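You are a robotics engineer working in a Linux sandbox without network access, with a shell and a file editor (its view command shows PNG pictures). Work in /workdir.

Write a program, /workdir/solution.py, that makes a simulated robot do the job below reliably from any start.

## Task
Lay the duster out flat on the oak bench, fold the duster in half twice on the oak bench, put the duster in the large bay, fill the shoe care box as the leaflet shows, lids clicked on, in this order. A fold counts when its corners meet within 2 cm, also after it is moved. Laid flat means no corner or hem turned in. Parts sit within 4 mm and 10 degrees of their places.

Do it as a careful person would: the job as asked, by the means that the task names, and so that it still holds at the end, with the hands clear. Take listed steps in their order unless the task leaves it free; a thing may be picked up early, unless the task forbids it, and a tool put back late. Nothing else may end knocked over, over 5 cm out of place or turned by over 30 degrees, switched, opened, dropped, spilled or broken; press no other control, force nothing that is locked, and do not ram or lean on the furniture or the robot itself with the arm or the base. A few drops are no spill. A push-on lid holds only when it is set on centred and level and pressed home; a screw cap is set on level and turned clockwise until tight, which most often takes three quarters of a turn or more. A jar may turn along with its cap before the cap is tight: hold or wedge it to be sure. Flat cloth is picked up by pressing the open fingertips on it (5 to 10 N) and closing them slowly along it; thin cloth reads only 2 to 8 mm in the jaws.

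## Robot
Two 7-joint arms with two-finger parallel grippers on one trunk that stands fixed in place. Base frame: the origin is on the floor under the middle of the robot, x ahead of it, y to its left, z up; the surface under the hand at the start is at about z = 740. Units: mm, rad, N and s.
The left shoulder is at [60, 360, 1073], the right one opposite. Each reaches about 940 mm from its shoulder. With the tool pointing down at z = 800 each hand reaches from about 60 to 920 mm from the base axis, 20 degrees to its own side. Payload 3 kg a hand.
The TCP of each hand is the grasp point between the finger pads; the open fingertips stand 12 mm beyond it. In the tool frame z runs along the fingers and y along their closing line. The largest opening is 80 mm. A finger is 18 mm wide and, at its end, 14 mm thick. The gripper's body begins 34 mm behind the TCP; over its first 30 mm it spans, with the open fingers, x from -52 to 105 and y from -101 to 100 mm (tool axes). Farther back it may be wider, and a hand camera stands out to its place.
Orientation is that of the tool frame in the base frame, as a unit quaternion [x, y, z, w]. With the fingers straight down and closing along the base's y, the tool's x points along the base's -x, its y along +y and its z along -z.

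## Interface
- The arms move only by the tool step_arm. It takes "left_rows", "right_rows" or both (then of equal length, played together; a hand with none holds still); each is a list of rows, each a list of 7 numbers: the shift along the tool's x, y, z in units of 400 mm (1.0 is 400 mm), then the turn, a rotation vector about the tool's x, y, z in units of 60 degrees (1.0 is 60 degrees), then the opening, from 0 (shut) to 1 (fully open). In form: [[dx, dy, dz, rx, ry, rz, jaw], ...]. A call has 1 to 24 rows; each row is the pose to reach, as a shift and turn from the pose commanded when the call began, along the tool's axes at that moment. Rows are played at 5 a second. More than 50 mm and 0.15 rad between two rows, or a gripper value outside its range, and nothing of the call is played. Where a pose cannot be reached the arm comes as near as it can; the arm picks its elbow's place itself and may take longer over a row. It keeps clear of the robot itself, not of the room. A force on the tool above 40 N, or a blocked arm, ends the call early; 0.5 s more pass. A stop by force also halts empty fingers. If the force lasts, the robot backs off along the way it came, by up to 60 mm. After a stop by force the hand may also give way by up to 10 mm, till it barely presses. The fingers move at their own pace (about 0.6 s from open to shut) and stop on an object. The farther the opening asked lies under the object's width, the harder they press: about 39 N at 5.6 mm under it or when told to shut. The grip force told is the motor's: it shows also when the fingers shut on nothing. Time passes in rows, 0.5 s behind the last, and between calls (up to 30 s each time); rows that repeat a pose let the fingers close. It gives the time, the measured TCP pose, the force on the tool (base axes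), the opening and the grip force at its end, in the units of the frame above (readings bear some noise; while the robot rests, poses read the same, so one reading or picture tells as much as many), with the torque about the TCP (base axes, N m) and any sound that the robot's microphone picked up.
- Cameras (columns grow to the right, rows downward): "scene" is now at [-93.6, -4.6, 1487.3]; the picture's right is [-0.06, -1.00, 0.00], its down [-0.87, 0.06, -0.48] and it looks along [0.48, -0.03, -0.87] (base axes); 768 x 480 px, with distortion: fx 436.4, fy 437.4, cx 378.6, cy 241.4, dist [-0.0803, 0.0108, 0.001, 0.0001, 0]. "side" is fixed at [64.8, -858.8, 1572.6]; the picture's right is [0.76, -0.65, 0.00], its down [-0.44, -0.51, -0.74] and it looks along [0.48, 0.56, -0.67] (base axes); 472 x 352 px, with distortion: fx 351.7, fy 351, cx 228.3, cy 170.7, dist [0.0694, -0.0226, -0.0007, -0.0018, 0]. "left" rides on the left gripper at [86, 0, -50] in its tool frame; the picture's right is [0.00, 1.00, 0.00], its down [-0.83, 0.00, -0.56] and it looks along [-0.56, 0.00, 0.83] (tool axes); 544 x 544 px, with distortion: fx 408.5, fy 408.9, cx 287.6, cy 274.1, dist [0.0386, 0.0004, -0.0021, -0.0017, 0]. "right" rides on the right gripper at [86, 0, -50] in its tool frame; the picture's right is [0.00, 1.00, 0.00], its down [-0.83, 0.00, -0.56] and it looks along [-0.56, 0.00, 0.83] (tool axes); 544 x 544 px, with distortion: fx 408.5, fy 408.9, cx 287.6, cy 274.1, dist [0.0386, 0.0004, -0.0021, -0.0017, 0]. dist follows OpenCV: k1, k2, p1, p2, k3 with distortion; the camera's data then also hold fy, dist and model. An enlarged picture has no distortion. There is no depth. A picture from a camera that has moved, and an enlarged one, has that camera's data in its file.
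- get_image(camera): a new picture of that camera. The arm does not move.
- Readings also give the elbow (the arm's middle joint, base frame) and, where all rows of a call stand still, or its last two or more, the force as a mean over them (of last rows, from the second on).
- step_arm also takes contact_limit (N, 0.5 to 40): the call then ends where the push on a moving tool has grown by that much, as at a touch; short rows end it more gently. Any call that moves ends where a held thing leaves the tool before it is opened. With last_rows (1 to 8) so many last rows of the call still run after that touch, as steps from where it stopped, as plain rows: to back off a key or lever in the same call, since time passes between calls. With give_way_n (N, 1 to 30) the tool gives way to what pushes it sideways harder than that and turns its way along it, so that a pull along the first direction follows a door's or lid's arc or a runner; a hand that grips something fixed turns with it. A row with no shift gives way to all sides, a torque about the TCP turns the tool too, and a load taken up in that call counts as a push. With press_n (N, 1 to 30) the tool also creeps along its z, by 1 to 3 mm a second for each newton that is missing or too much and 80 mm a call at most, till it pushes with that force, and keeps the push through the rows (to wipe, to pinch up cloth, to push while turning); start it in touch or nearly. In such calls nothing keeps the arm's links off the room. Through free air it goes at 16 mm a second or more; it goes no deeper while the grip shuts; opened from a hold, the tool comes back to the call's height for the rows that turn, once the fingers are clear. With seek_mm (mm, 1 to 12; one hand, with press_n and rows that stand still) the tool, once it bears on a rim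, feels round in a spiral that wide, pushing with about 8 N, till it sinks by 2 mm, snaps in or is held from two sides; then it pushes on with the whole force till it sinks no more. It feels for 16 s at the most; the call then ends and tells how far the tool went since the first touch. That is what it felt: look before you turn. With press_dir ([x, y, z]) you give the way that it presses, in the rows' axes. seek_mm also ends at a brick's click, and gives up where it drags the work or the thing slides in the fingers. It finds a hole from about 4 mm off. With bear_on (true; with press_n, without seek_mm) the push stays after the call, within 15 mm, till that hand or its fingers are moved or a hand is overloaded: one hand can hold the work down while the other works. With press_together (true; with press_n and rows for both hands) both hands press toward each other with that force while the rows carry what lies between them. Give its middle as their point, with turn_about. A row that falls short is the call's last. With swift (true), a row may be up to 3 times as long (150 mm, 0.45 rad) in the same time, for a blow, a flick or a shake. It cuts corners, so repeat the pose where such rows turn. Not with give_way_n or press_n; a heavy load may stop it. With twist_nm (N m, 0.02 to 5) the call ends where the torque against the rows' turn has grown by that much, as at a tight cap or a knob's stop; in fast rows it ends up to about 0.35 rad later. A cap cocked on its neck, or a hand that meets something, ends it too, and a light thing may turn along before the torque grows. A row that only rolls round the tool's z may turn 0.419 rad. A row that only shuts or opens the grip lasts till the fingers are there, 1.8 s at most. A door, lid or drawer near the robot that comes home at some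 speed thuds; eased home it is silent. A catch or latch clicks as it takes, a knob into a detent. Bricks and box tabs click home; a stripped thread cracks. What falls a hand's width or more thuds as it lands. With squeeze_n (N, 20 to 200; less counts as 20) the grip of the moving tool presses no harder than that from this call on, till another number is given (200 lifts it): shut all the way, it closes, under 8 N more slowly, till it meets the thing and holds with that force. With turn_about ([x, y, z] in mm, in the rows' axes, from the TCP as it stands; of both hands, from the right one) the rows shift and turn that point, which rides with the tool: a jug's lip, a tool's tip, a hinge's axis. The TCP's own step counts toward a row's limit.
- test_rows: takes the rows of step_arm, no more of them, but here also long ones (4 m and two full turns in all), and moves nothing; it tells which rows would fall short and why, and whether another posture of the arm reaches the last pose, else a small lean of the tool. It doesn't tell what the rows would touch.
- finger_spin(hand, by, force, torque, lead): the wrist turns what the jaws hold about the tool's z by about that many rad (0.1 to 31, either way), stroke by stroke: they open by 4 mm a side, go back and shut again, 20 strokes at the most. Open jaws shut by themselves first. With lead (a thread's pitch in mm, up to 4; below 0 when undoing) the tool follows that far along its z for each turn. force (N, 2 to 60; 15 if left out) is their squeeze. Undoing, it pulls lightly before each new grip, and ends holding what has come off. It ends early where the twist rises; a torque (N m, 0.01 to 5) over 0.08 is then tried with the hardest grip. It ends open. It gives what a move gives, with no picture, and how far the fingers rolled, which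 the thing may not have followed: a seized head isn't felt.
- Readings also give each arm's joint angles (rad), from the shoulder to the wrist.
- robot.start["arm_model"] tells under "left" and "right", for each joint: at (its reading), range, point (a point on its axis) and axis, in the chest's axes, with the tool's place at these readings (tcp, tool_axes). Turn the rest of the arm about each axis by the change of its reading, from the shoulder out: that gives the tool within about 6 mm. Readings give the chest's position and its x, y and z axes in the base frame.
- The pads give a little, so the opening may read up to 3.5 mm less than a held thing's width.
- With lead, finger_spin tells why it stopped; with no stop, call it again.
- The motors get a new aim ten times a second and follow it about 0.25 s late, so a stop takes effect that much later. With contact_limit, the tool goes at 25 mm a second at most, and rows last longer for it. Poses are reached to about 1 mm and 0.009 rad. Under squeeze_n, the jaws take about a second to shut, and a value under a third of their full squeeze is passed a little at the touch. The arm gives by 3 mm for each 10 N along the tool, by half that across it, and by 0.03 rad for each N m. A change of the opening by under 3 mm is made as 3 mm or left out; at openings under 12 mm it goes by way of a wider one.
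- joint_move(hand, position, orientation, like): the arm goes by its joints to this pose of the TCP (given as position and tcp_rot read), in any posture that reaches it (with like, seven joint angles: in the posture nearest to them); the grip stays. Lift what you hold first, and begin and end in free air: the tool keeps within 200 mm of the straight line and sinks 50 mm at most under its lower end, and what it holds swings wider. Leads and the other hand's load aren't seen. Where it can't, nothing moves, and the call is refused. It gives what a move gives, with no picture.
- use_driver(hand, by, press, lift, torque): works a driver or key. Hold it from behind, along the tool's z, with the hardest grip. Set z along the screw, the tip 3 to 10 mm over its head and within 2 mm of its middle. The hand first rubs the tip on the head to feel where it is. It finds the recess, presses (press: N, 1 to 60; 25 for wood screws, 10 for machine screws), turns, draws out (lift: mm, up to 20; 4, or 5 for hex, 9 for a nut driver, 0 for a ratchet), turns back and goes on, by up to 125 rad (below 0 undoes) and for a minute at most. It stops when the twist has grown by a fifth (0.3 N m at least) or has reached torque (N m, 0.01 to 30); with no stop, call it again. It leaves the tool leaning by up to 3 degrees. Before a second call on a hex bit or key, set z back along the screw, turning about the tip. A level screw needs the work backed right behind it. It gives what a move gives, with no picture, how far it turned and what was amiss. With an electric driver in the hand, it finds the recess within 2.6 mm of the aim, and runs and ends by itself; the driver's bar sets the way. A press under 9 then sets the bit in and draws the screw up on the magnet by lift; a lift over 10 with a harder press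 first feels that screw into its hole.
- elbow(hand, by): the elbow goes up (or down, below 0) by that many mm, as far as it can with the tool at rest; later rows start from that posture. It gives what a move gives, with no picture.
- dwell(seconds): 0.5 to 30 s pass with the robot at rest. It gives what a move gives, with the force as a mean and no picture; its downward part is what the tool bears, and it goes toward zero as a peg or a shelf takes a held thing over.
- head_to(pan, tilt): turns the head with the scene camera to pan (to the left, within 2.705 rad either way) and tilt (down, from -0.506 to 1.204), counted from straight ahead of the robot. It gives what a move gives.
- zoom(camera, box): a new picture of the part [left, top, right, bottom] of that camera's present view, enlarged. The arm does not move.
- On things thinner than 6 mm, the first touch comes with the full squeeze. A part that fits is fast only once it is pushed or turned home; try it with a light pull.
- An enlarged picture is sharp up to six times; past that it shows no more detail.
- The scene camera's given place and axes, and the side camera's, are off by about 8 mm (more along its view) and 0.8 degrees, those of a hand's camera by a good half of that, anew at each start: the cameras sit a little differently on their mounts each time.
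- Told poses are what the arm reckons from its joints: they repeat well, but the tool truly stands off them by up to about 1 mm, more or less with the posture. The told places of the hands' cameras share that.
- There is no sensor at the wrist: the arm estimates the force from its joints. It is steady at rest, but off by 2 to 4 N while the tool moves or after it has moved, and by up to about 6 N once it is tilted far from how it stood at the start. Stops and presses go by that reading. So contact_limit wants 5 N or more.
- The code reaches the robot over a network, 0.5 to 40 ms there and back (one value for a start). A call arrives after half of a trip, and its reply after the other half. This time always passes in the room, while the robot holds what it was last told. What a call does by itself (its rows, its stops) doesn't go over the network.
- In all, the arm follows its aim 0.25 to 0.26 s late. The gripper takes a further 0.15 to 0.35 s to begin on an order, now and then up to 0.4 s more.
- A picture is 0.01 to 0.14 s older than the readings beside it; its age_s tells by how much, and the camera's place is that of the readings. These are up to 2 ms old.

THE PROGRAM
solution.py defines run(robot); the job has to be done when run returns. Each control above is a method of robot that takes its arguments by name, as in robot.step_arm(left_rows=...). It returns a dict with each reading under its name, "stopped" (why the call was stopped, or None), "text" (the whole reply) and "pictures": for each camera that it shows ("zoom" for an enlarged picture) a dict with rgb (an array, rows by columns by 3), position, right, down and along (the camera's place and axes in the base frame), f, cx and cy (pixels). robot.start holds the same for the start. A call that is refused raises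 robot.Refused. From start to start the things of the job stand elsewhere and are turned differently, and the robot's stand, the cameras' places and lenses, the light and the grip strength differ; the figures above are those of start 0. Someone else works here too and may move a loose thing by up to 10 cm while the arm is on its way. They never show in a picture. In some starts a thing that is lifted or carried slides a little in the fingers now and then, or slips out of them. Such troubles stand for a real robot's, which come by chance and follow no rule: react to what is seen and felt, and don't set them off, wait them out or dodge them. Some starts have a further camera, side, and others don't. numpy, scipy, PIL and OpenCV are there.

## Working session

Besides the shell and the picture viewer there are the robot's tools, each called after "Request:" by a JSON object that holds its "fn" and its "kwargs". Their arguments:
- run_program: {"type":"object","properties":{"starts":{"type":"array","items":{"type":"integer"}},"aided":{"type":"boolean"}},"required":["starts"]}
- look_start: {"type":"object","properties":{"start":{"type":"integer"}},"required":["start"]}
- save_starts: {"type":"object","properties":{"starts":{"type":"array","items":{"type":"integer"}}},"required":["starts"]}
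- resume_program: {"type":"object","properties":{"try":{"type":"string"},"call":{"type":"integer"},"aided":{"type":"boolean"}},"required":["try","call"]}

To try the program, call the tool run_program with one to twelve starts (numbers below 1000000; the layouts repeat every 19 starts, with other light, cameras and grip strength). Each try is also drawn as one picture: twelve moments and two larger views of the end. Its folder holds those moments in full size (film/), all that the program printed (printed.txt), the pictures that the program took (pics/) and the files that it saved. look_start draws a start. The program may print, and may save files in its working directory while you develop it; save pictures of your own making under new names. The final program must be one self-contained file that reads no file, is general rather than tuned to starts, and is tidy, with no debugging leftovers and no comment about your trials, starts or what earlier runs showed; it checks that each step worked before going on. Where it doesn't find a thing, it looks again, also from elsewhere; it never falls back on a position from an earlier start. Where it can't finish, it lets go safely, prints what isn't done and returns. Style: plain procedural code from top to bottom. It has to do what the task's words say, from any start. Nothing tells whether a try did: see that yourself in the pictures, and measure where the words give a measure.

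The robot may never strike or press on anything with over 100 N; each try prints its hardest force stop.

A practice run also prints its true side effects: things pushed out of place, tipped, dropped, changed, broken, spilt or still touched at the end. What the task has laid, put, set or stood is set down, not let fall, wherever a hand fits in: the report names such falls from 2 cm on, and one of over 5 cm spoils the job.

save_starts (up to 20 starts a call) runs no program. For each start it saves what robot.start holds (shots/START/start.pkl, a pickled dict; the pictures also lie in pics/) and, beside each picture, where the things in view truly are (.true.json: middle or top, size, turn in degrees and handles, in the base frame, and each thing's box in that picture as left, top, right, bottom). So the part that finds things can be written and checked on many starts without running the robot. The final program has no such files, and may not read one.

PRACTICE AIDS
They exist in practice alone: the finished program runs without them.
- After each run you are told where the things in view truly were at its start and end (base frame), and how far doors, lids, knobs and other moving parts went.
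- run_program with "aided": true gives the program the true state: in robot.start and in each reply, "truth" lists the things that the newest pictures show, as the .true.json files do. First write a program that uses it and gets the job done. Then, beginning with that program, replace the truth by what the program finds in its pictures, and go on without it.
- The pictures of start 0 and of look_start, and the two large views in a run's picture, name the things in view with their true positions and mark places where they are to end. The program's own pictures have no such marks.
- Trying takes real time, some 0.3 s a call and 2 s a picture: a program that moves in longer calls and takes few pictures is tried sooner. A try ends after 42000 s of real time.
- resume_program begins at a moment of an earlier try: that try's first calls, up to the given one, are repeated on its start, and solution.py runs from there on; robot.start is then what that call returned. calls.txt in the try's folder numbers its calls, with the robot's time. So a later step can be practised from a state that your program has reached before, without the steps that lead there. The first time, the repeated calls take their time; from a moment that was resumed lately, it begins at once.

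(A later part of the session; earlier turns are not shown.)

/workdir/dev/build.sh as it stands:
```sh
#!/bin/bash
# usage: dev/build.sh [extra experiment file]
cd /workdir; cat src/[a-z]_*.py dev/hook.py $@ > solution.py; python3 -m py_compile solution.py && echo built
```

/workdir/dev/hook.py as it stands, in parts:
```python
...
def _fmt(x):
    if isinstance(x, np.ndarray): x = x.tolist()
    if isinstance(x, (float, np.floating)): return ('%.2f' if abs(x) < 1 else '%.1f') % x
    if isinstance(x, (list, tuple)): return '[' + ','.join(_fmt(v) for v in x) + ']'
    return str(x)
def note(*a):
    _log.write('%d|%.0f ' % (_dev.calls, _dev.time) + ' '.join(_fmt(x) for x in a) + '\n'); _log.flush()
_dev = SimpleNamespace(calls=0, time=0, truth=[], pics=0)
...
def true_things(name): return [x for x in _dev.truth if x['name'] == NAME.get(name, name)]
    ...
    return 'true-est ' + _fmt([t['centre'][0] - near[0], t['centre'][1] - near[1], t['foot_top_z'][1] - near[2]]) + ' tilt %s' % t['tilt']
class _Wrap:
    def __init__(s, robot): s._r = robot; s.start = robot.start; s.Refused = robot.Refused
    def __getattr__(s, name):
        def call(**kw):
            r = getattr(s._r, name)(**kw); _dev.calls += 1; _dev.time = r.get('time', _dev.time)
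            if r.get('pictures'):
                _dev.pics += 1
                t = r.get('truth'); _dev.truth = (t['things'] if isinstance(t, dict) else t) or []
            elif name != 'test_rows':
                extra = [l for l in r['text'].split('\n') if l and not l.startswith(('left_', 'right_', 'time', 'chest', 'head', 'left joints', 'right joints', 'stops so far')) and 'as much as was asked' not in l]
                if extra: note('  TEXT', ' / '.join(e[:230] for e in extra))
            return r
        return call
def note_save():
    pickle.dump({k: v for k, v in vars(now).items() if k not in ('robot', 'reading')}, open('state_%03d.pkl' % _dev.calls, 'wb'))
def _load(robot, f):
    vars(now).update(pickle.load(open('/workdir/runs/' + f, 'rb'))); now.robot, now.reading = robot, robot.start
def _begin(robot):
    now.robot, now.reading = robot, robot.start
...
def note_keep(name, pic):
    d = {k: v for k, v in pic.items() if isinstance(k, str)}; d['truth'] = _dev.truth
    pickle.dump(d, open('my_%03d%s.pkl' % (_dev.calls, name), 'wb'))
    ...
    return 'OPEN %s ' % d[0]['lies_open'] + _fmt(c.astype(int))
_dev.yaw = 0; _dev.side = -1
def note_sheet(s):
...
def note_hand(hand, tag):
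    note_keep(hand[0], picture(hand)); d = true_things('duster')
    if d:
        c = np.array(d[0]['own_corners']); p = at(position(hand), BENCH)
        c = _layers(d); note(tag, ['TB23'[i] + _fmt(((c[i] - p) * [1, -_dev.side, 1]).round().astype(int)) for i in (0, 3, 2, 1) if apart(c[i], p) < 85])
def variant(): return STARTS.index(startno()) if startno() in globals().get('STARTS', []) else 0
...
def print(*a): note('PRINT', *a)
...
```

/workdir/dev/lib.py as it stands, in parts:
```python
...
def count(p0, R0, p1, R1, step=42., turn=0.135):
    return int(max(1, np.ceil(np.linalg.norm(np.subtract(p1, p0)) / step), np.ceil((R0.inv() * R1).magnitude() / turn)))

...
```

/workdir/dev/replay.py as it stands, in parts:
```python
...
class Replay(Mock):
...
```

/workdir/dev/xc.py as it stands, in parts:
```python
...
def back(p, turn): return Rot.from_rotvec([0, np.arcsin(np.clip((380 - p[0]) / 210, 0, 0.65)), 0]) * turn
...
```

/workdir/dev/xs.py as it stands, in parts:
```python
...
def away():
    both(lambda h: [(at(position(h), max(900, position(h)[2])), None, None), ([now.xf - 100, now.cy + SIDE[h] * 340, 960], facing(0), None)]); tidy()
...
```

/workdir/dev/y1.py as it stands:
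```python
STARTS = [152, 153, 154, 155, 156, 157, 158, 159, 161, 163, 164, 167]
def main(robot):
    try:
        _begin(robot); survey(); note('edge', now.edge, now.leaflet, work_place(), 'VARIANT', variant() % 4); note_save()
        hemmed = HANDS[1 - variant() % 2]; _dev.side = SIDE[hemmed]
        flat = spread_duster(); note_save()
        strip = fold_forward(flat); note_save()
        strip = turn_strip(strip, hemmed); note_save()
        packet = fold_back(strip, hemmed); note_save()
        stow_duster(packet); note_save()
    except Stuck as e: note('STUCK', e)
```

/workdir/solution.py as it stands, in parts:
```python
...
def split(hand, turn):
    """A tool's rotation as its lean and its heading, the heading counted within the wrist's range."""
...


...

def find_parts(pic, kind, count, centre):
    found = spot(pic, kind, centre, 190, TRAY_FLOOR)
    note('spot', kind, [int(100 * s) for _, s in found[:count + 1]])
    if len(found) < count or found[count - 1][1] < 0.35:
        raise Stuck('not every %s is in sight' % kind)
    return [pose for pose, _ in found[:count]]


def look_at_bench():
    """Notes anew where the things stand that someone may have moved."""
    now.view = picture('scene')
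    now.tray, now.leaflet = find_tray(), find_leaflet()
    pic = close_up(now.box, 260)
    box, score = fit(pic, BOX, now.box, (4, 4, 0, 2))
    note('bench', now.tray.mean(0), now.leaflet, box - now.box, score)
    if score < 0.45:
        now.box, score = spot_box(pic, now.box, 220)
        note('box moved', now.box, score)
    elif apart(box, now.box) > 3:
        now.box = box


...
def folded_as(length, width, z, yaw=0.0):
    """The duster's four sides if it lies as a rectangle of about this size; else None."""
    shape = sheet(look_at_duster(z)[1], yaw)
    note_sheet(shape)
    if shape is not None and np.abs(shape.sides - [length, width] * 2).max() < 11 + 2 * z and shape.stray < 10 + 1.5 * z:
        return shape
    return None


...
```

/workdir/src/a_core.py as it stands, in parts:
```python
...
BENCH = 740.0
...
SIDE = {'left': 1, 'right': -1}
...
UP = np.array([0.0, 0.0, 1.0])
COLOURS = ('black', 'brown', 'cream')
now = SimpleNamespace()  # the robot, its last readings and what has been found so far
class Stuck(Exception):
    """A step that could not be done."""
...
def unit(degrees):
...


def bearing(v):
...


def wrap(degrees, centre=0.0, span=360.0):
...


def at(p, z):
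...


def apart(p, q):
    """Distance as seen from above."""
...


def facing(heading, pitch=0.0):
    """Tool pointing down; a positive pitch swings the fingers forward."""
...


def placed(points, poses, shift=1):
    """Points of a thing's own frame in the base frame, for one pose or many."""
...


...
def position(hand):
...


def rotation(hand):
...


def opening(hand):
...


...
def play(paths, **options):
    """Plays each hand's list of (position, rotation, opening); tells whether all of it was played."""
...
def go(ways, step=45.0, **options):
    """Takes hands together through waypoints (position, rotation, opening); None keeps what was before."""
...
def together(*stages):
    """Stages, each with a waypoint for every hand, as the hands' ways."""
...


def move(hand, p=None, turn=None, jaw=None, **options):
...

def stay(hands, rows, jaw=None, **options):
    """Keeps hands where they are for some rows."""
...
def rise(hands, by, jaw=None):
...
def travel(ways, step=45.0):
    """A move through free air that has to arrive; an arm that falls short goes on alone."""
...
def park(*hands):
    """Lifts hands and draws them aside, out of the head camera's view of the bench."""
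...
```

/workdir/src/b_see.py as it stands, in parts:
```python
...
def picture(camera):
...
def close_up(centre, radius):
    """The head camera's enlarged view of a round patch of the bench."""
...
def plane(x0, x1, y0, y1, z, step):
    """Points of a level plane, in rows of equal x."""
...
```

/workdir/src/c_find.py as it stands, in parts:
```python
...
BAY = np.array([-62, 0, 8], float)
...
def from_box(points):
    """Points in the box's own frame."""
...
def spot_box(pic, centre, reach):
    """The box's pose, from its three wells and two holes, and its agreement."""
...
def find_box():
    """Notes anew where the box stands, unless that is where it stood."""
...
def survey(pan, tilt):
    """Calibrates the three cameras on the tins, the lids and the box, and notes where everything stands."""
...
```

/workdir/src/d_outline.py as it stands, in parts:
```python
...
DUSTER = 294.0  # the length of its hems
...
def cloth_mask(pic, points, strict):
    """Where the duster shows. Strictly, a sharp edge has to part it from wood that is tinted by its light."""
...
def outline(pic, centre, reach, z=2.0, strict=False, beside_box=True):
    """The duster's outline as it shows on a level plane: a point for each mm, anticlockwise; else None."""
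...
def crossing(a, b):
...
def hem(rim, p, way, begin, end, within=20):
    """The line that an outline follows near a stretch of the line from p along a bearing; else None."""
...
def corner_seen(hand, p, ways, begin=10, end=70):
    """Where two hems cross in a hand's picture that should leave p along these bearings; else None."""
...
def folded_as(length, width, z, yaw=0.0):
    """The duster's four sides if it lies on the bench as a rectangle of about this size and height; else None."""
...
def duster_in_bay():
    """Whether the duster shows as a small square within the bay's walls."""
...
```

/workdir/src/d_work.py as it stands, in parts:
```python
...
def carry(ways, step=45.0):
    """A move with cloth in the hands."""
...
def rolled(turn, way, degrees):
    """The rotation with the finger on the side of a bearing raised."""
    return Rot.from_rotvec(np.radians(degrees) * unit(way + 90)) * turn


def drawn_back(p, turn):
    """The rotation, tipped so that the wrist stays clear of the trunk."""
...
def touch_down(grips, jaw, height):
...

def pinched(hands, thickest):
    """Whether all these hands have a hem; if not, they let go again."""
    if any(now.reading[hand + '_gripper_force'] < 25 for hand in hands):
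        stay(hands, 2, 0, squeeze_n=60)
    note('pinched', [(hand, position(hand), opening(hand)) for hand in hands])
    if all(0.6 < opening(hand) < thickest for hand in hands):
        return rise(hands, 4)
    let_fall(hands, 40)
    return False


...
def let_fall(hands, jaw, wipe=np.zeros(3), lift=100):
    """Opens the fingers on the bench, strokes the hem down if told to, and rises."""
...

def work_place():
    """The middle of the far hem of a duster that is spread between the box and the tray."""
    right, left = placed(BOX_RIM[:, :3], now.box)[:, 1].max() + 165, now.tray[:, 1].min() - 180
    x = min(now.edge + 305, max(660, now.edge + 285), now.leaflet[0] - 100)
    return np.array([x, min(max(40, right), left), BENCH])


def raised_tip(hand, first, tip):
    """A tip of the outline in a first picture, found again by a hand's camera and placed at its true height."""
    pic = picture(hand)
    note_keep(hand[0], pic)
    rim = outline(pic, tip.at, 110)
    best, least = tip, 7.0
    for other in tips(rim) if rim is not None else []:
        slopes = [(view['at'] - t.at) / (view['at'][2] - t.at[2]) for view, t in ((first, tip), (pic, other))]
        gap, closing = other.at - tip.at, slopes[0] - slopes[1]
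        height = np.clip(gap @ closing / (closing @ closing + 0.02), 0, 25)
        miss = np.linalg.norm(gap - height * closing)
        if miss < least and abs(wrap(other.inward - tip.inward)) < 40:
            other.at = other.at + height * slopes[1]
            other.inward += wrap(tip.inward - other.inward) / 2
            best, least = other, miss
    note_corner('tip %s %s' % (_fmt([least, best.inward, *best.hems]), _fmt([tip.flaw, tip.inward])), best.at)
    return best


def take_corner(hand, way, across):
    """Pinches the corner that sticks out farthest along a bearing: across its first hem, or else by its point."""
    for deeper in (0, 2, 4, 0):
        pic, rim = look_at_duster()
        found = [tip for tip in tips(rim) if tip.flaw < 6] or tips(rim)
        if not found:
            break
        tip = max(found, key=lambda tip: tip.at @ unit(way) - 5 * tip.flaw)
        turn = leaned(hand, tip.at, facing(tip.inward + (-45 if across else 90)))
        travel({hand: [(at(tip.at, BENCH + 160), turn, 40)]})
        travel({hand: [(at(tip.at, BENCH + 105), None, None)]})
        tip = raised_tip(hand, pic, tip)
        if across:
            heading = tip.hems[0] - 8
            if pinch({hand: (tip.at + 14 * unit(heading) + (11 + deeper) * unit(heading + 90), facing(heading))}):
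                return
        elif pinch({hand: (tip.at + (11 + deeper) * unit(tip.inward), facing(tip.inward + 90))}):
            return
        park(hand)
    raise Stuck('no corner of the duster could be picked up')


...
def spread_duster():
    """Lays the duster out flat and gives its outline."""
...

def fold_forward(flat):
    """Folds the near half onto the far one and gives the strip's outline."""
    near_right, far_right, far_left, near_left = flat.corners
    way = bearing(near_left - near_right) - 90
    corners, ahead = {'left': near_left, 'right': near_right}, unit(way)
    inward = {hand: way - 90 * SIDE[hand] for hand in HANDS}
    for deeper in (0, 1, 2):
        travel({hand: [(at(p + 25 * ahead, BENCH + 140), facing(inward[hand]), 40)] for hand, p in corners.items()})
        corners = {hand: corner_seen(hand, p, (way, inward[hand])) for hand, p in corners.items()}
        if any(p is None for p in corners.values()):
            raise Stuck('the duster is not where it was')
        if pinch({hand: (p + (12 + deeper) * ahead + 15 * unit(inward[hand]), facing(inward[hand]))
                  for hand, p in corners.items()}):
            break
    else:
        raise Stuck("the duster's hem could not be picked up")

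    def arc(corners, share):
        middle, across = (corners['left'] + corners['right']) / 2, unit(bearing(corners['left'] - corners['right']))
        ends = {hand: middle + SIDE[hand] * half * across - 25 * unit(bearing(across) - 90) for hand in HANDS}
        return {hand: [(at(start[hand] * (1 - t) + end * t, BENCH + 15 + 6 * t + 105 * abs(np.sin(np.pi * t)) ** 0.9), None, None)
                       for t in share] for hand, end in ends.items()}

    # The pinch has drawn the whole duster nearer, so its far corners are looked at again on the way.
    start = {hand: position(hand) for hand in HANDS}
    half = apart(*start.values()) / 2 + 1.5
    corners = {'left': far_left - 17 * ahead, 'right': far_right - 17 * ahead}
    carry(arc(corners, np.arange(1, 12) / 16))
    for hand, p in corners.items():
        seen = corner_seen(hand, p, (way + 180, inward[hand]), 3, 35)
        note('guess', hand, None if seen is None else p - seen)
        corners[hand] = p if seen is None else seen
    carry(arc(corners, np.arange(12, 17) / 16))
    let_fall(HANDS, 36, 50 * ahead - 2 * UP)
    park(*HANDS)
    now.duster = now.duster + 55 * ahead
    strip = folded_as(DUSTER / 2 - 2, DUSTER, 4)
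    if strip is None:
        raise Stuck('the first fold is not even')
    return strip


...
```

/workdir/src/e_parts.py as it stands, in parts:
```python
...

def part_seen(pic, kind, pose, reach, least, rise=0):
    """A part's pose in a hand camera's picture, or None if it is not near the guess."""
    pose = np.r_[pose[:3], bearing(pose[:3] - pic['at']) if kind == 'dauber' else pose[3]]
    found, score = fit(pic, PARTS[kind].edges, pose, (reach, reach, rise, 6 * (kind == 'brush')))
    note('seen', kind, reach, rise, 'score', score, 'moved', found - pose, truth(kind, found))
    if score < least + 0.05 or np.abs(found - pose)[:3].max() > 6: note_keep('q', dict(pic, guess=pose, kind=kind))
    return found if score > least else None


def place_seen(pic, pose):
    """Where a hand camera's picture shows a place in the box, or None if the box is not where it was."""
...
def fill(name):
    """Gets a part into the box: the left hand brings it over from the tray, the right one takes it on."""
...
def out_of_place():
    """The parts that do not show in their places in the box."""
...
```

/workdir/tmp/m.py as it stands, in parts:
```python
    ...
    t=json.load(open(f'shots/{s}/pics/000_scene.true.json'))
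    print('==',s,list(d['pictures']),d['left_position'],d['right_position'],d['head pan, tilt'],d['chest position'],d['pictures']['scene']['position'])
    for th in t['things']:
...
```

```bash
cd /workdir && python3 - <<'EOF'
p='/workdir/src/d_work.py'; s=open(p).read()
def rep(a,b):
    global s
    assert s.count(a)==1,(a,s.count(a))
    s=s.replace(a,b)
rep("with the finger on the side of a bearing raised","with the finger on the side of a bearing lowered")
a=s.index("def pinched("); b=s.index("def work_place(")
s=s[:a]+'''def let_fall(hands, jaw, lift=100):
    """Opens the fingers on the bench and rises."""
    play({hand: [(position(hand) + lift * t * UP, now.turn[hand], jaw) for t in (0, 0, 0.2, 0.6, 1)] for hand in hands})


def pinched(hands, thinnest=0.6):
    """Whether all these hands have a hem; if not, they let go again."""
    if any(now.reading[hand + '_gripper_force'] < 25 for hand in hands):
        stay(hands, 2, 0, squeeze_n=60)
    note('pinched', [(hand, position(hand), opening(hand)) for hand in hands])
    if all(thinnest < opening(hand) < 14 for hand in hands):
        return rise(hands, 4)
    let_fall(hands, 40)
    return False


def pinch(grips, jaw=40, height=16):
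    """Presses the open fingertips on the cloth and closes them along it."""
    touch_down(grips, jaw, height)
    play({hand: [(position(hand), now.turn[hand], wide) for wide in [jaw] * (height - 13) + [0]] for hand in grips},
         press_n=7, squeeze_n=60)
    return pinched(list(grips))


'''+s[b:]
rep("best, least = tip, 7.0","best, least = tip, 12.0")
rep("for deeper in (0, 2, 4, 0):","for deeper in (0, 0, 2, 3):")
a=s.index("def fold_forward(")
s=s[:a]+'''def fold_forward(flat):
    """Folds the near half onto the far one and gives the strip's outline."""
    for deeper in (0, 1, 2):
        near_right, far_right, far_left, near_left = flat.corners
        way = bearing(near_left - near_right) - 90
        corners, ahead = {'left': near_left, 'right': near_right}, unit(way)
        inward = {hand: way - 90 * SIDE[hand] for hand in HANDS}
        travel({hand: [(at(p + 25 * ahead, BENCH + 140), facing(inward[hand]), 40)] for hand, p in corners.items()})
        corners = {hand: corner_seen(hand, p, (way, inward[hand])) for hand, p in corners.items()}
        if all(p is not None for p in corners.values()) and pinch(
                {hand: (p + (12 + deeper) * ahead + 15 * unit(inward[hand]), facing(inward[hand])) for hand, p in corners.items()}):
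            break
        park(*HANDS)
        flat = folded_as(DUSTER, DUSTER, 4) or flat
    else:
        raise Stuck("the duster's hem could not be picked up")

    def arc(corners, share):
        middle, across = (corners['left'] + corners['right']) / 2, unit(bearing(corners['left'] - corners['right']))
        ends = {hand: middle + SIDE[hand] * half * across - 25 * unit(bearing(across) - 90) for hand in HANDS}
        return {hand: [(at(start[hand] * (1 - t) + end * t, BENCH + 15 + 6 * t + 105 * abs(np.sin(np.pi * t)) ** 0.9), None, None)
                       for t in share] for hand, end in ends.items()}

    # The pinch has drawn the whole duster nearer, so its far corners are looked at again on the way.
    start = {hand: position(hand) for hand in HANDS}
    half = apart(*start.values()) / 2 + 1.5
    corners = {'left': far_left - 17 * ahead, 'right': far_right - 17 * ahead}
    carry(arc(corners, np.arange(1, 14) / 16))
    for hand, p in corners.items():
        seen = corner_seen(hand, p, (way + 180, inward[hand]), 3, 35)
        note('guess', hand, None if seen is None else p - seen)
        corners[hand] = p if seen is None or apart(p, seen) > 25 else seen
    carry(arc(corners, np.arange(14, 17) / 16))

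    # The fingers have left ridges in the hem, which they stroke out toward the corners and press flat.
    stay(HANDS, 2, 36)
    go({hand: [(position(hand) + 45 * ahead - 9 * unit(inward[hand]) - 2 * UP, None, None)] for hand in HANDS}, step=10)
    stay(HANDS, 5, press_n=7)
    park(*HANDS)
    now.duster = now.duster + 55 * ahead
    strip = folded_as(DUSTER / 2 - 2, DUSTER, 4)
    if strip is None:
        raise Stuck('the first fold is not even')
    return strip


def slide_duster(shape, goal, heading, turn):
    """Slides and turns the folded duster on the bench under the right hand's fingertips."""
    travel({'right': [(at(shape.middle, BENCH + 110), facing(heading), 80)]})
    move('right', at(shape.middle, BENCH + 25), step=30)
    p, rows = position('right'), min(20, int(max(abs(turn) / 6, apart(shape.middle, goal) / 18)) + 2)
    play({'right': [(p + at(goal - shape.middle, 0) * t, facing(heading + turn * min(1, t / 0.85)), 80)
                    for t in np.r_[0, 0, np.linspace(0, 1, rows + 1)]]}, press_n=7)
    rise(['right'], 70)
    park('right')
    now.duster = goal


def turn_strip(strip):
    """Turns the strip so that it points away from the robot, with its fold on the right."""
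    off = strip.yaw - 90
    for _ in range(4):
        slide_duster(strip, work_place() - [125, 0, 0], off + 90, -off)
        strip = folded_as(DUSTER, DUSTER / 2 - 2, 4)
        if strip is None:
            raise Stuck('the first fold has come apart')
        off = strip.yaw
        if abs(off) < 8 and apart(strip.middle, work_place() - [125, 0, 0]) < 40:
            break
    return strip


def hem_left_behind(way):
    """Whether cloth still lies on the bench beyond the end that the left hand has lifted and drawn back."""
    pic = picture('left')
    note_keep('l', pic)
    points = placed(plane(-90, 60, -30, 60, 2, 1).reshape(-1, 3), [*position('left')[:2], BENCH, way]).reshape(150, 90, 3)
    share = cloth_mask(pic, points, strict=True)[108:130, 12:42].mean()
    note('behind', share)
    return share > 0.5


def take_end(strip, pitch):
    """Pinches both layers of the strip's far end and lifts it; gives the left hand's distance from the side hems."""
    for deeper in (0, 2, 4):
        way, corners = strip.yaw, {'right': strip.corners[1], 'left': strip.corners[2]}
        inward = {hand: way - 90 * SIDE[hand] for hand in HANDS}
        middle = (corners['left'] + corners['right']) / 2
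        travel({hand: [(at(middle - 56 * unit(inward[hand]) - 12 * unit(way), BENCH + 140), facing(inward[hand], pitch), 44)]
                for hand in HANDS})
        seen = {hand: corner_seen(hand, p, (way + 180, inward[hand])) for hand, p in corners.items()}
        if any(p is not None for p in seen.values()):
            corners = {hand: corners[hand] if p is None else p for hand, p in seen.items()}
            spare = apart(*corners.values()) - 105
            margin = {'left': min(22, spare - 7), 'right': max(spare - 22, 7)}
            note('width', spare + 105)
            if pinch({hand: (p - (14 + deeper) * unit(way) + margin[hand] * unit(inward[hand]),
                             rolled(facing(inward[hand], pitch), way, 2.5)) for hand, p in corners.items()}, 44, 19):
                start = {hand: position(hand) for hand in HANDS}
                carry({hand: [(p + 60 * UP - 40 * unit(way), None, None)] for hand, p in start.items()}, 25)
                note_hand('left', 'lifted2')
                if deeper == 4 or not hem_left_behind(way):
                    return margin['left']
                carry({hand: [(p + 2 * UP - 6 * unit(way), None, None)] for hand, p in start.items()}, 25)
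                stay(HANDS, 2, 36)
                go({hand: [(position(hand) + 50 * unit(way), None, None)] for hand in HANDS}, step=10)
        go({hand: [(at(position(hand), BENCH + 150), None, None)] for hand in HANDS})
        park(*HANDS)
        strip = folded_as(DUSTER, DUSTER / 2 - 2, 6) or strip
    raise Stuck("the duster's end could not be picked up")


def fold_back(strip):
    """Lifts the strip by its far end, lays half of it backwards, puts that end on the other and gives the outline."""
    margin = take_end(strip, 10)
    half = apart(position('left'), position('right')) / 2 - 1

    def held_at(middle, z, way=0.0):
        return {hand: (p, drawn_back(p, facing(way - 90 * SIDE[hand], 10)), None)
                for hand in HANDS for p in [at(middle + half * unit(way + 90 * SIDE[hand]), BENCH + z)]}

    def landing(free, share):
        end = free + [-19, 2 - margin - half, 0]
        return together(*(held_at(middle * (1 - t) + end * t, 24 + 77 * abs(np.cos(np.pi / 2 * t)) ** 0.9) for t in share))

    middle, top, ahead = (position('left') + position('right')) / 2, work_place() + [20, 0, 0], unit(0)
    carry(together(held_at(middle - 30 * ahead, 210, strip.yaw), held_at(middle - 30 * ahead, 305, strip.yaw),
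                   *[held_at(top, 305)] * 5), 35)
    note('hang', opening('right'), opening('left'))
    way = [(0, 290), (60, 260), (130, 205), (200, 150), (245, 125), (190, 122), (140, 108), (115, 101)]
    carry(together(*(held_at(top - back * ahead, z) for back, z in way)), 25)
    middle, guess = (position('left') + position('right')) / 2, top + [-35, half + margin, 0]
    free = corner_seen('left', guess, (-90, 180))
    note('guess', free is not None and guess - free)
    free = guess if free is None else free
    carry(landing(free, np.arange(1, 7) / 7))
    again = corner_seen('left', free, (-90, 180), 3, 35)
    note('again', again is not None and again - free)
    carry(landing(free, [1]))
    note_hand('left', 'landed2')

    # The ridges that the fingers leave in the hem are pressed down with the shut fingertips.
    let_fall(HANDS, 36, lift=55)
    stay(HANDS, 1, 0)
    go({hand: [(at(position(hand) - 2 * ahead, BENCH + 52), None, None), (at(position(hand) + 7 * ahead, BENCH + 34), None, None)]
        for hand in HANDS}, step=20)
    go({hand: [(at(position(hand), BENCH + 20), None, None)] for hand in HANDS}, step=8)
    stay(HANDS, 3, press_n=7)
    note('pressed', position('left') - free, [opening(hand) for hand in HANDS])
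    go({hand: [(position(hand) + 60 * UP, None, None), (position(hand) + [0, 30 * SIDE[hand], 90], None, 80)] for hand in HANDS})
    park(*HANDS)
    now.duster = free + [-70, -70, 0]
    return packet_seen(0)


def packet_seen(yaw):
    packet = folded_as(DUSTER / 2, DUSTER / 2 + 2, 8, yaw)
    if packet is None:
        raise Stuck('the duster does not lie folded in four')
    return packet


def beside_bay(packet, distance):
    """Slides the folded duster to a distance from the bay's middle, its fold toward it; gives its outline there."""
    for _ in range(4):
        bay, yaw = placed(BAY, now.box)[0], now.box[3] + 90
        way = next((way for way in yaw + np.arange(20) if (bay + distance * unit(way))[0] + 76 * np.abs(unit(way)).sum()
                    < now.leaflet[0] - 12), yaw + 20)
        if apart(packet.middle, bay + distance * unit(way)) < 14 and abs(way - packet.yaw) < 7:
            break
        slide_duster(packet, bay + distance * unit(way), 25 - (way - packet.yaw) / 2, way - packet.yaw)
        packet = packet_seen(way)
    return packet


def take_by_fold(packet):
    """Pinches the crest of the second fold without pressing on it; tells whether both its layers are held."""
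    fold, way = (packet.corners[0] + packet.corners[3]) / 2, packet.yaw
    for deeper, thinnest in ((0, 0.6), (2, 0.6), (4, 0.6)):
        travel({'right': [(at(fold, BENCH + 120), facing(way - 90), 30)]})
        pic = picture('right')
        note_keep('r', pic)
        rim = outline(pic, fold, 110, 8, strict=True)
        line = None if rim is None else hem(rim, fold, way + 90, -45, 45)
        if line is None:
            break
        note('spine', crossing(line, (fold, unit(way))) - fold, bearing(line[1]) - way - 90)
        fold = crossing(line, (fold, unit(way)))
        touch_down({'right': (fold + (8 + deeper) * unit(way), rolled(facing(way - 90), way + 180, 3))}, 30, 20 - deeper / 2)
        stay(['right'], 2, 0, squeeze_n=60)
        if pinched(['right'], thinnest):
            return True
    park('right')
    return False


def square_packet(packet):
    """Tugs the folded duster by the crest of its fold, which draws its layers even, and gives its outline."""
    for _ in range(3):
        packet = beside_bay(packet, 242)
        if take_by_fold(packet):
            p, out = position('right'), -unit(packet.yaw)
            carry({'right': [(p + 5 * out + 35 * UP, None, None), (p + 18 * out + 35 * UP, None, None), (p + 22 * out - 2 * UP, None, None)]}, 12)
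            let_fall(['right'], 30)
            park('right')
            return packet_seen(packet.yaw)
        packet = packet_seen(packet.yaw)
    raise Stuck('the folded duster could not be picked up')


def stow_duster(packet):
    """Draws the folded duster by its fold over the wall of the large bay and lays it inside."""
    for _ in range(3):
        packet = beside_bay(packet, 222)
        if take_by_fold(packet):
            break
        packet = packet_seen(packet.yaw)
    else:
        raise Stuck('the folded duster could not be picked up')

    def over_bay(y, z, share):
        way = now.box[3] + 90 + share * (packet.yaw - now.box[3] - 90)
        return at(placed(BAY, now.box)[0] + y * unit(way), BENCH + z), facing(way - 90), None

    carry({'right': [(at(position('right') - 10 * unit(packet.yaw), BENCH + 50), facing(packet.yaw - 90), None),
                     over_bay(105, 75, 1)]}, 22)
    if place_seen(picture('right'), now.box) is None:
        now.box = max((now.box, 0.3), spot_box(close_up(now.box, 260), now.box, 220), key=lambda found: found[1])[0]
        note('box moved', now.box)
    carry({'right': [over_bay(*point) for point in ((50, 75, 1), (5, 57, 0.7), (-46, 41, 0.3), (-66, 29, 0))]}, 22)
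    let_fall(['right'], 30)
    park('right')
    _dev.yaw = now.box[3] + 90
    find_box()
    if not duster_in_bay():
        raise Stuck('the duster does not lie inside the bay')
'''
open(p,'w').write(s)
EOF
cat > src/f_run.py <<'EOF'


# ---------------------------------------------------------------- the job

def get_bearings():
    for pan, tilt in ((0.0, 0.9), (0.08, 0.85), (-0.08, 0.95)):
        now.mount = {camera: np.zeros(6) for camera in (*HANDS, 'scene')}
        try:
            return survey(pan, tilt)
        except Stuck as trouble:
            note('survey', trouble)
            last = trouble
    raise last


def stand_clear():
    """Lowers what a hand still holds till it bears on something, lets go and takes the hands away."""
    for hand in HANDS:
        if now.jaw[hand] == 0 and opening(hand) > 0.6:
            move(hand, at(position(hand), BENCH + 25), step=5, contact_limit=6)
        stay([hand], 3, min(80, opening(hand) + 16))
    for hand in HANDS:
        move(hand, at(position(hand), max(position(hand)[2], BENCH + 200)))
        move(hand, [520, 380 * SIDE[hand], BENCH + 340], facing(0))


def run(robot):
    now.robot, now.reading, now.stowed = robot, robot.start, []
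    now.turn, now.jaw = {hand: rotation(hand) for hand in HANDS}, {hand: opening(hand) for hand in HANDS}
    names = [(kind, colour) for kind in ('tin', 'lid') for colour in COLOURS]
    names += [('brush', 'brown'), ('dauber', 'cream'), ('dauber', 'black')]
    left_to_do = ['laying the duster flat', 'folding it', 'putting it in the bay'] + ['the %s %s' % name[::-1] for name in names]
    try:
        get_bearings()
        note('edge', now.edge, now.leaflet, work_place(), 'VARIANT', variant()); note_save()
        flat = spread_duster()
        left_to_do.pop(0); note_save()
        packet = square_packet(fold_back(turn_strip(fold_forward(flat))))
        left_to_do.pop(0); note_save()
        stow_duster(packet)
        left_to_do.pop(0); note_save()
        for name in names:
            note('=====', name)
            fill(name)
            left_to_do.pop(0); note_save()
        left_to_do += ['the %s %s' % name[::-1] for name in out_of_place()]
        left_to_do += [] if duster_in_bay() else ['putting the duster in the bay']
    except (Stuck, robot.Refused) as trouble:
        print('Stopped:', trouble)
    stand_clear()
    print('Not done: ' + ', '.join(left_to_do) if left_to_do else 'All done.')
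EOF
python3 - <<'EOF'
p='/workdir/dev/hook.py'; s=open(p).read()
s=s.replace("_dev.yaw = 0; _dev.side = -1","_dev.yaw = 0; _dev.side = 1")
s=s.replace("now.robot, now.reading = robot, robot.start\n    now.turn","now.robot, now.reading, now.stowed = robot, robot.start, []\n    now.turn")
s=s.replace("class _Wrap:","""def truth_box(pose, found):
    t = true_things('shoe care box')
    if not t: return ''
    p = placed(from_box(pose[:3]), [*t[0]['centre'][:2], BENCH, wrap(t[0]['yaw'] + 90, now.box[3], 180)])[0]
    return 'true-est ' + _fmt((p - found[:3])[:2])
class _Wrap:""")
open(p,'w').write(s)
EOF
cat dev/replay.py | head -70; cat dev/mock.py | head -80
```

```text
"""kinematic mock that hands out the pictures of an earlier try: catches python errors and row-limit violations"""
import sys, os, pickle, json, runpy, glob, copy, numpy as np, cv2
from scipy.spatial.transform import Rotation as Rot
src = open('/workdir/dev/mock.py').read(); exec(src[:src.index("os.makedirs")])
class Replay(Mock):
    def __init__(s, d):
        Mock.__init__(s, int(d.split('start')[1]) % 19); s.i = 0
        s.files = [f for f in sorted(glob.glob(f'/workdir/runs/{d}/pics/*.png')) if not os.path.basename(f).startswith('000')]
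        s.meta = [json.load(open(f[:-4] + '.json')) for f in s.files]
    def give(s, kind):
        ks = [k for k, f in enumerate(s.files) if f.endswith('_' + kind + '.png')]; later = [k for k in ks if k >= s.i]
        if kind in ('left', 'right'):
            p = np.array(s.st[kind + '_position']) + Rot.from_quat(s.st[kind + '_tcp_rot']).apply([86, 0, -50])
            dist = lambda k: np.linalg.norm(np.array(s.meta[k]['position']) - p)
            near = [k for k in later[:3] if dist(k) < 50]
            k = near[0] if near else min(ks, key=dist)
            if near: s.i = k
        else: k = later[0] if later else ks[-1]; s.i = k + 1
        return {'stopped': None, 'text': '', 'truth': s.truth, 'pictures': {kind: dict(s.meta[k], rgb=cv2.imread(s.files[k])[:, :, ::-1].copy())}}
    def get_image(s, camera): return s.give(camera)
    def zoom(s, camera, box): json.dumps(box); return s.give('zoom')
os.makedirs('/tmp/mockrun', exist_ok=True); os.chdir('/tmp/mockrun')
for d in sys.argv[1:]:
    os.environ['MOCK'] = os.environ.get('AS', d.split('start')[1]); m = Replay(d); runpy.run_path('/workdir/solution.py')['run'](m); print(d, 'ok', round(m.st['time'], 1))
    print(''.join(l[:200].rstrip('\n') + '\n' for l in open('log.txt').readlines()[-int(os.environ.get('N', 12)):]))
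"""kinematic mock: catches python errors and row-limit violations only"""
import sys, os, pickle, json, runpy, numpy as np, copy
from scipy.spatial.transform import Rotation as Rot
class Refused(Exception): pass
class Mock:
    Refused = Refused
    def __init__(s, k):
        s.start = pickle.load(open(f'/workdir/shots/{k}/start.pkl','rb'))
        s.truth = json.load(open(f'/workdir/shots/{k}/pics/000_scene.true.json'))['things']
        s.start['truth'] = s.truth
        s.st = {k:v for k,v in s.start.items() if k not in('pictures','arm_model')}
    def rep(s, pics={}):
        d = copy.deepcopy(s.st); d['pictures']=pics; d['text']=''
        for h in ('left','right'): d[h+'_mean force']=[0,0,0]
        return d
    def step_arm(s, left_rows=None, right_rows=None, **kw):
        if left_rows and right_rows: assert len(left_rows)==len(right_rows)
        for h,rows in (('left',left_rows),('right',right_rows)):
            if not rows: continue
            assert 1<=len(rows)<=24; json.dumps(rows); json.dumps(kw)
            a=np.array([[0]*7]+rows); k=3 if kw.get('swift') else 1
            assert (np.linalg.norm(np.diff(a[:,:3],axis=0),axis=1)*400<=50*k).all(), 'row too long'
            R=Rot.from_rotvec(a[:,3:6]*np.pi/3)
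            assert ((R[:-1].inv()*R[1:]).magnitude()<=0.15*k).all(), 'turn too big'
            assert (a[:,6]>=0).all() and (a[:,6]<=1).all()
            R0=Rot.from_quat(s.st[h+'_tcp_rot'])
            s.st[h+'_position']=list(np.array(s.st[h+'_position'])+R0.apply(a[-1,:3]*400))
            s.st[h+'_tcp_rot']=list((R0*R[-1]).as_quat()); s.st[h+'_opening']=max(2.5,a[-1,6]*80); s.st[h+'_gripper_force']=40*(a[-1,6]==0)
        s.st['time']+=len(left_rows or right_rows)*.2+.5
        return s.rep()
    def test_rows(s, **kw): return {'text':'every row is in reach','stopped':None}
    def flat(s):
        if s.st['time']>20:
            for t in s.truth:
                if t['name']=='duster': t['own_corners']=t['corners']=[[600,150,741],[310,150,741],[310,-140,741],[600,-140,741]]
    def get_image(s, camera): s.flat(); return {'stopped':None,'text':'','truth':s.truth,'pictures':{camera:s.start['pictures'][camera]}}
    def zoom(s, camera, box): json.dumps(box); s.flat(); return {'stopped':None,'text':'','truth':s.truth,'pictures':{'zoom':s.start['pictures'][camera]}}
    def head_to(s, pan, tilt): json.dumps([pan,tilt]); return s.rep()
    def dwell(s, seconds): return s.rep()
    def joint_move(s, **kw): json.dumps(kw); return s.rep()
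    def elbow(s, hand, by): return s.rep()
os.makedirs('/tmp/mockrun',exist_ok=True); os.chdir('/tmp/mockrun')
for k in sys.argv[1:]:
    os.environ["MOCK"]=k; m=Mock(int(k)%19); runpy.run_path('/workdir/solution.py')['run'](m); print(k,'ok',round(m.st['time'],1))
```

```bash
cd /workdir && cat > dev/stub.py <<'EOF'
"""kinematic mock with the perception stubbed out: catches python errors and row-limit violations"""
exec(open('/workdir/dev/replay.py').read().split("os.makedirs('/tmp/mockrun'")[0])
from types import SimpleNamespace
os.makedirs('/tmp/mockrun', exist_ok=True); os.chdir('/tmp/mockrun')
for start in sys.argv[2:]:
    os.environ['MOCK'] = start; m = Replay(sys.argv[1]); g = {}; exec(open('/workdir/solution.py').read(), g)
    rng = np.random.default_rng(int(start)); P = float(os.environ.get('P', 0)); bad = lambda: rng.random() < P
    def folded_as(length, width, z, yaw=0.0):
        c = g['placed'](np.array([[-1, -1, 0], [1, -1, 0], [1, 1, 0], [-1, 1, 0]]) * [length / 2, width / 2, 0], [*g['now'].duster[:2], 742, yaw])
        s = SimpleNamespace(corners=c, middle=c.mean(0), stray=3, sides=np.array([length, width] * 2), yaw=yaw); g['note_sheet'](s); return s
    g['folded_as'] = folded_as; g['corner_seen'] = lambda hand, p, *a: None if bad() else np.array(p); g['hem'] = lambda rim, p, way, *a: None if bad() else (p, g['unit'](way))
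    def after(name, result):
        real = g[name]
        def f(*a, **k):
            try: r = real(*a, **k)
            except g['Stuck']: r = None
            return result(r, *a)
        g[name] = f
    after('outline', lambda r, *a: np.zeros((5, 3)) if r is None and len(a) > 3 and a[3] == 8 else r)
    after('part_seen', lambda r, pic, kind, pose, *a: None if bad() else np.array(pose, float))
    after('place_seen', lambda r, pic, pose: None if bad() else np.array(pose, float))
    after('hem_left_behind', lambda r, *a: bad()); after('duster_in_bay', lambda r: True)
    g['find_box'] = g['look_at_bench'] = lambda: None; g['find_part'] = lambda name: None
    g['holds'] = lambda hand, kind: g['now'].jaw[hand] == 0 and not bad()
    rep = m.rep; m.rep = lambda *a: dict(rep(*a), text='snap' if g['now'].jaw['right'] == 0 and m.st['right_position'][2] < 780 and len(g['now'].stowed) in (3, 4, 5) and not bad() else '')
    g['run'](m); print(start, 'ok', round(m.st['time'], 1), g['_dev'].calls)
    print(''.join(l[:200].rstrip('\n') + '\n' for l in open('log.txt').readlines()[-int(os.environ.get('N', 12)):]))
EOF
echo "STARTS = [190, 191, 192, 193, 194, 195, 196, 197, 199, 201, 202, 205]" > dev/y1.py
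dev/build.sh dev/y1.py && ls -d runs/05[01]*/pics | head -3; time N=8 python3 dev/stub.py 049_start133 133; grep -E "grip |miss" /tmp/mockrun/log.txt | cut -c1-120
```

```text
built
runs/050_start152/pics
runs/050_start153/pics
runs/050_start154/pics
133 ok 488.5 397
386|481 seen lid 3 0 score 0.00 moved [-5.3,-5.3,0.00,0.00] true-est [-61.8,666.9,-16.5] tilt 0
386|481 seen lid 3 0 score 0.00 moved [-5.4,-5.4,0.00,0.00] true-est [-55.1,732.7,-16.5] tilt 0
386|481 seen brush 3 0 score 0.19 moved [2.5,4.8,0.00,1.3] true-est [-55.3,691.9,-3.0] tilt 0
386|481 seen dauber 3 0 score 0.00 moved [-5.5,-5.5,0.00,0.00] true-est [21.9,840.7,-3.0] tilt 0
386|481 seen dauber 3 0 score -0.00 moved [-5.2,2.7,0.00,0.00] true-est [5.2,667.4,-3.0] tilt 0
389|482 bay OPEN 0.27 [[504,-127,757],[449,-74,741],[364,-21,741],[402,-136,746]] [-85.1,152.2] [75.9,226.7]
397|488 PRINT All done.
397|488 END real 18.9

124|160 grip left [tin,black] [-55.0,0.00,0] 7.5
137|175 grip right [tin,black] [25.0,0.00,0] 11.5
144|182 grip right [tin,black] [85.0,0.00,0] 10.9
153|194 grip left [tin,brown] [-55.0,0.00,0] 7.6
166|211 grip right [tin,brown] [25.0,0.00,0] 11.5
173|217 grip right [tin,brown] [65.0,0.00,0] 11.1
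182|230 grip left [tin,cream] [0.00,0.00,0] 11.5
195|246 grip right [tin,cream] [25.0,0.00,0] 11.5
202|252 grip right [tin,cream] [85.0,0.00,0] 10.9
211|265 grip left [lid,black] [-45.0,0.00,0] 9.7
224|282 grip right [lid,black] [25.0,0.00,0] 11.5
231|288 grip right [lid,black] [60.0,0.00,0] 7.9
240|300 grip left [lid,brown] [45.0,0.00,0] 5.7
253|316 grip right [lid,brown] [25.0,0.00,0] 11.5
260|323 grip right [lid,brown] [45.0,0.00,0] 8.2
269|335 grip left [lid,cream] [75.0,0.00,0] 9.4
282|353 grip right [lid,cream] [25.0,0.00,0] 11.5
289|359 grip right [lid,cream] [60.0,0.00,0] 7.9
298|372 grip left [brush,brown] [85.1,0,10] 4.4
311|389 grip right [brush,brown] [85.1,0,0] 11.1
318|396 grip right [brush,brown] [84.3,0,0] -0.34
327|409 grip left [dauber,cream] [50.0,0.00,0] 10.9
340|426 grip right [dauber,cream] [25.0,35.0,0] 11.5
347|432 grip right [dauber,cream] [60.0,35.0,0] 11.2
356|446 grip left [dauber,black] [0.00,0.00,0] 11.5
369|462 grip right [dauber,black] [25.0,35.0,0] 11.5
376|469 grip right [dauber,black] [25.0,35.0,0] 10.5
real	0m19.726s
user	0m19.374s
sys	0m0.695s
```

```bash
cd /workdir && for s in 1 2 3 4; do (P=0.12 N=3 python3 dev/stub.py 049_start133 $s 2>&1 | cut -c1-200); done
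```

```text
1 ok 680.6 556
550|676 bay OPEN 0.27 [[504,-127,757],[449,-74,741],[364,-21,741],[402,-136,746]] [-82.5,-81.7] [80.0,70.8]
556|681 PRINT All done.
556|681 END real 26.6

2 ok 429.3 366
360|424 PRINT Stopped: the brown lid does not go into its place
366|429 PRINT Not done: the brown lid, the cream lid, the brown brush, the cream dauber, the black dauber
366|429 END real 21.2

3 ok 673.3 562
556|668 bay OPEN 0.27 [[504,-127,757],[449,-74,741],[364,-21,741],[402,-136,746]] [-82.5,-81.7] [80.0,70.8]
562|673 PRINT All done.
562|673 END real 26.4

4 ok 378.1 313
307|373 PRINT Stopped: the black lid does not go into its place
313|378 PRINT Not done: the black lid, the brown lid, the cream lid, the brown brush, the cream dauber, the black dauber
313|378 END real 15.9
```

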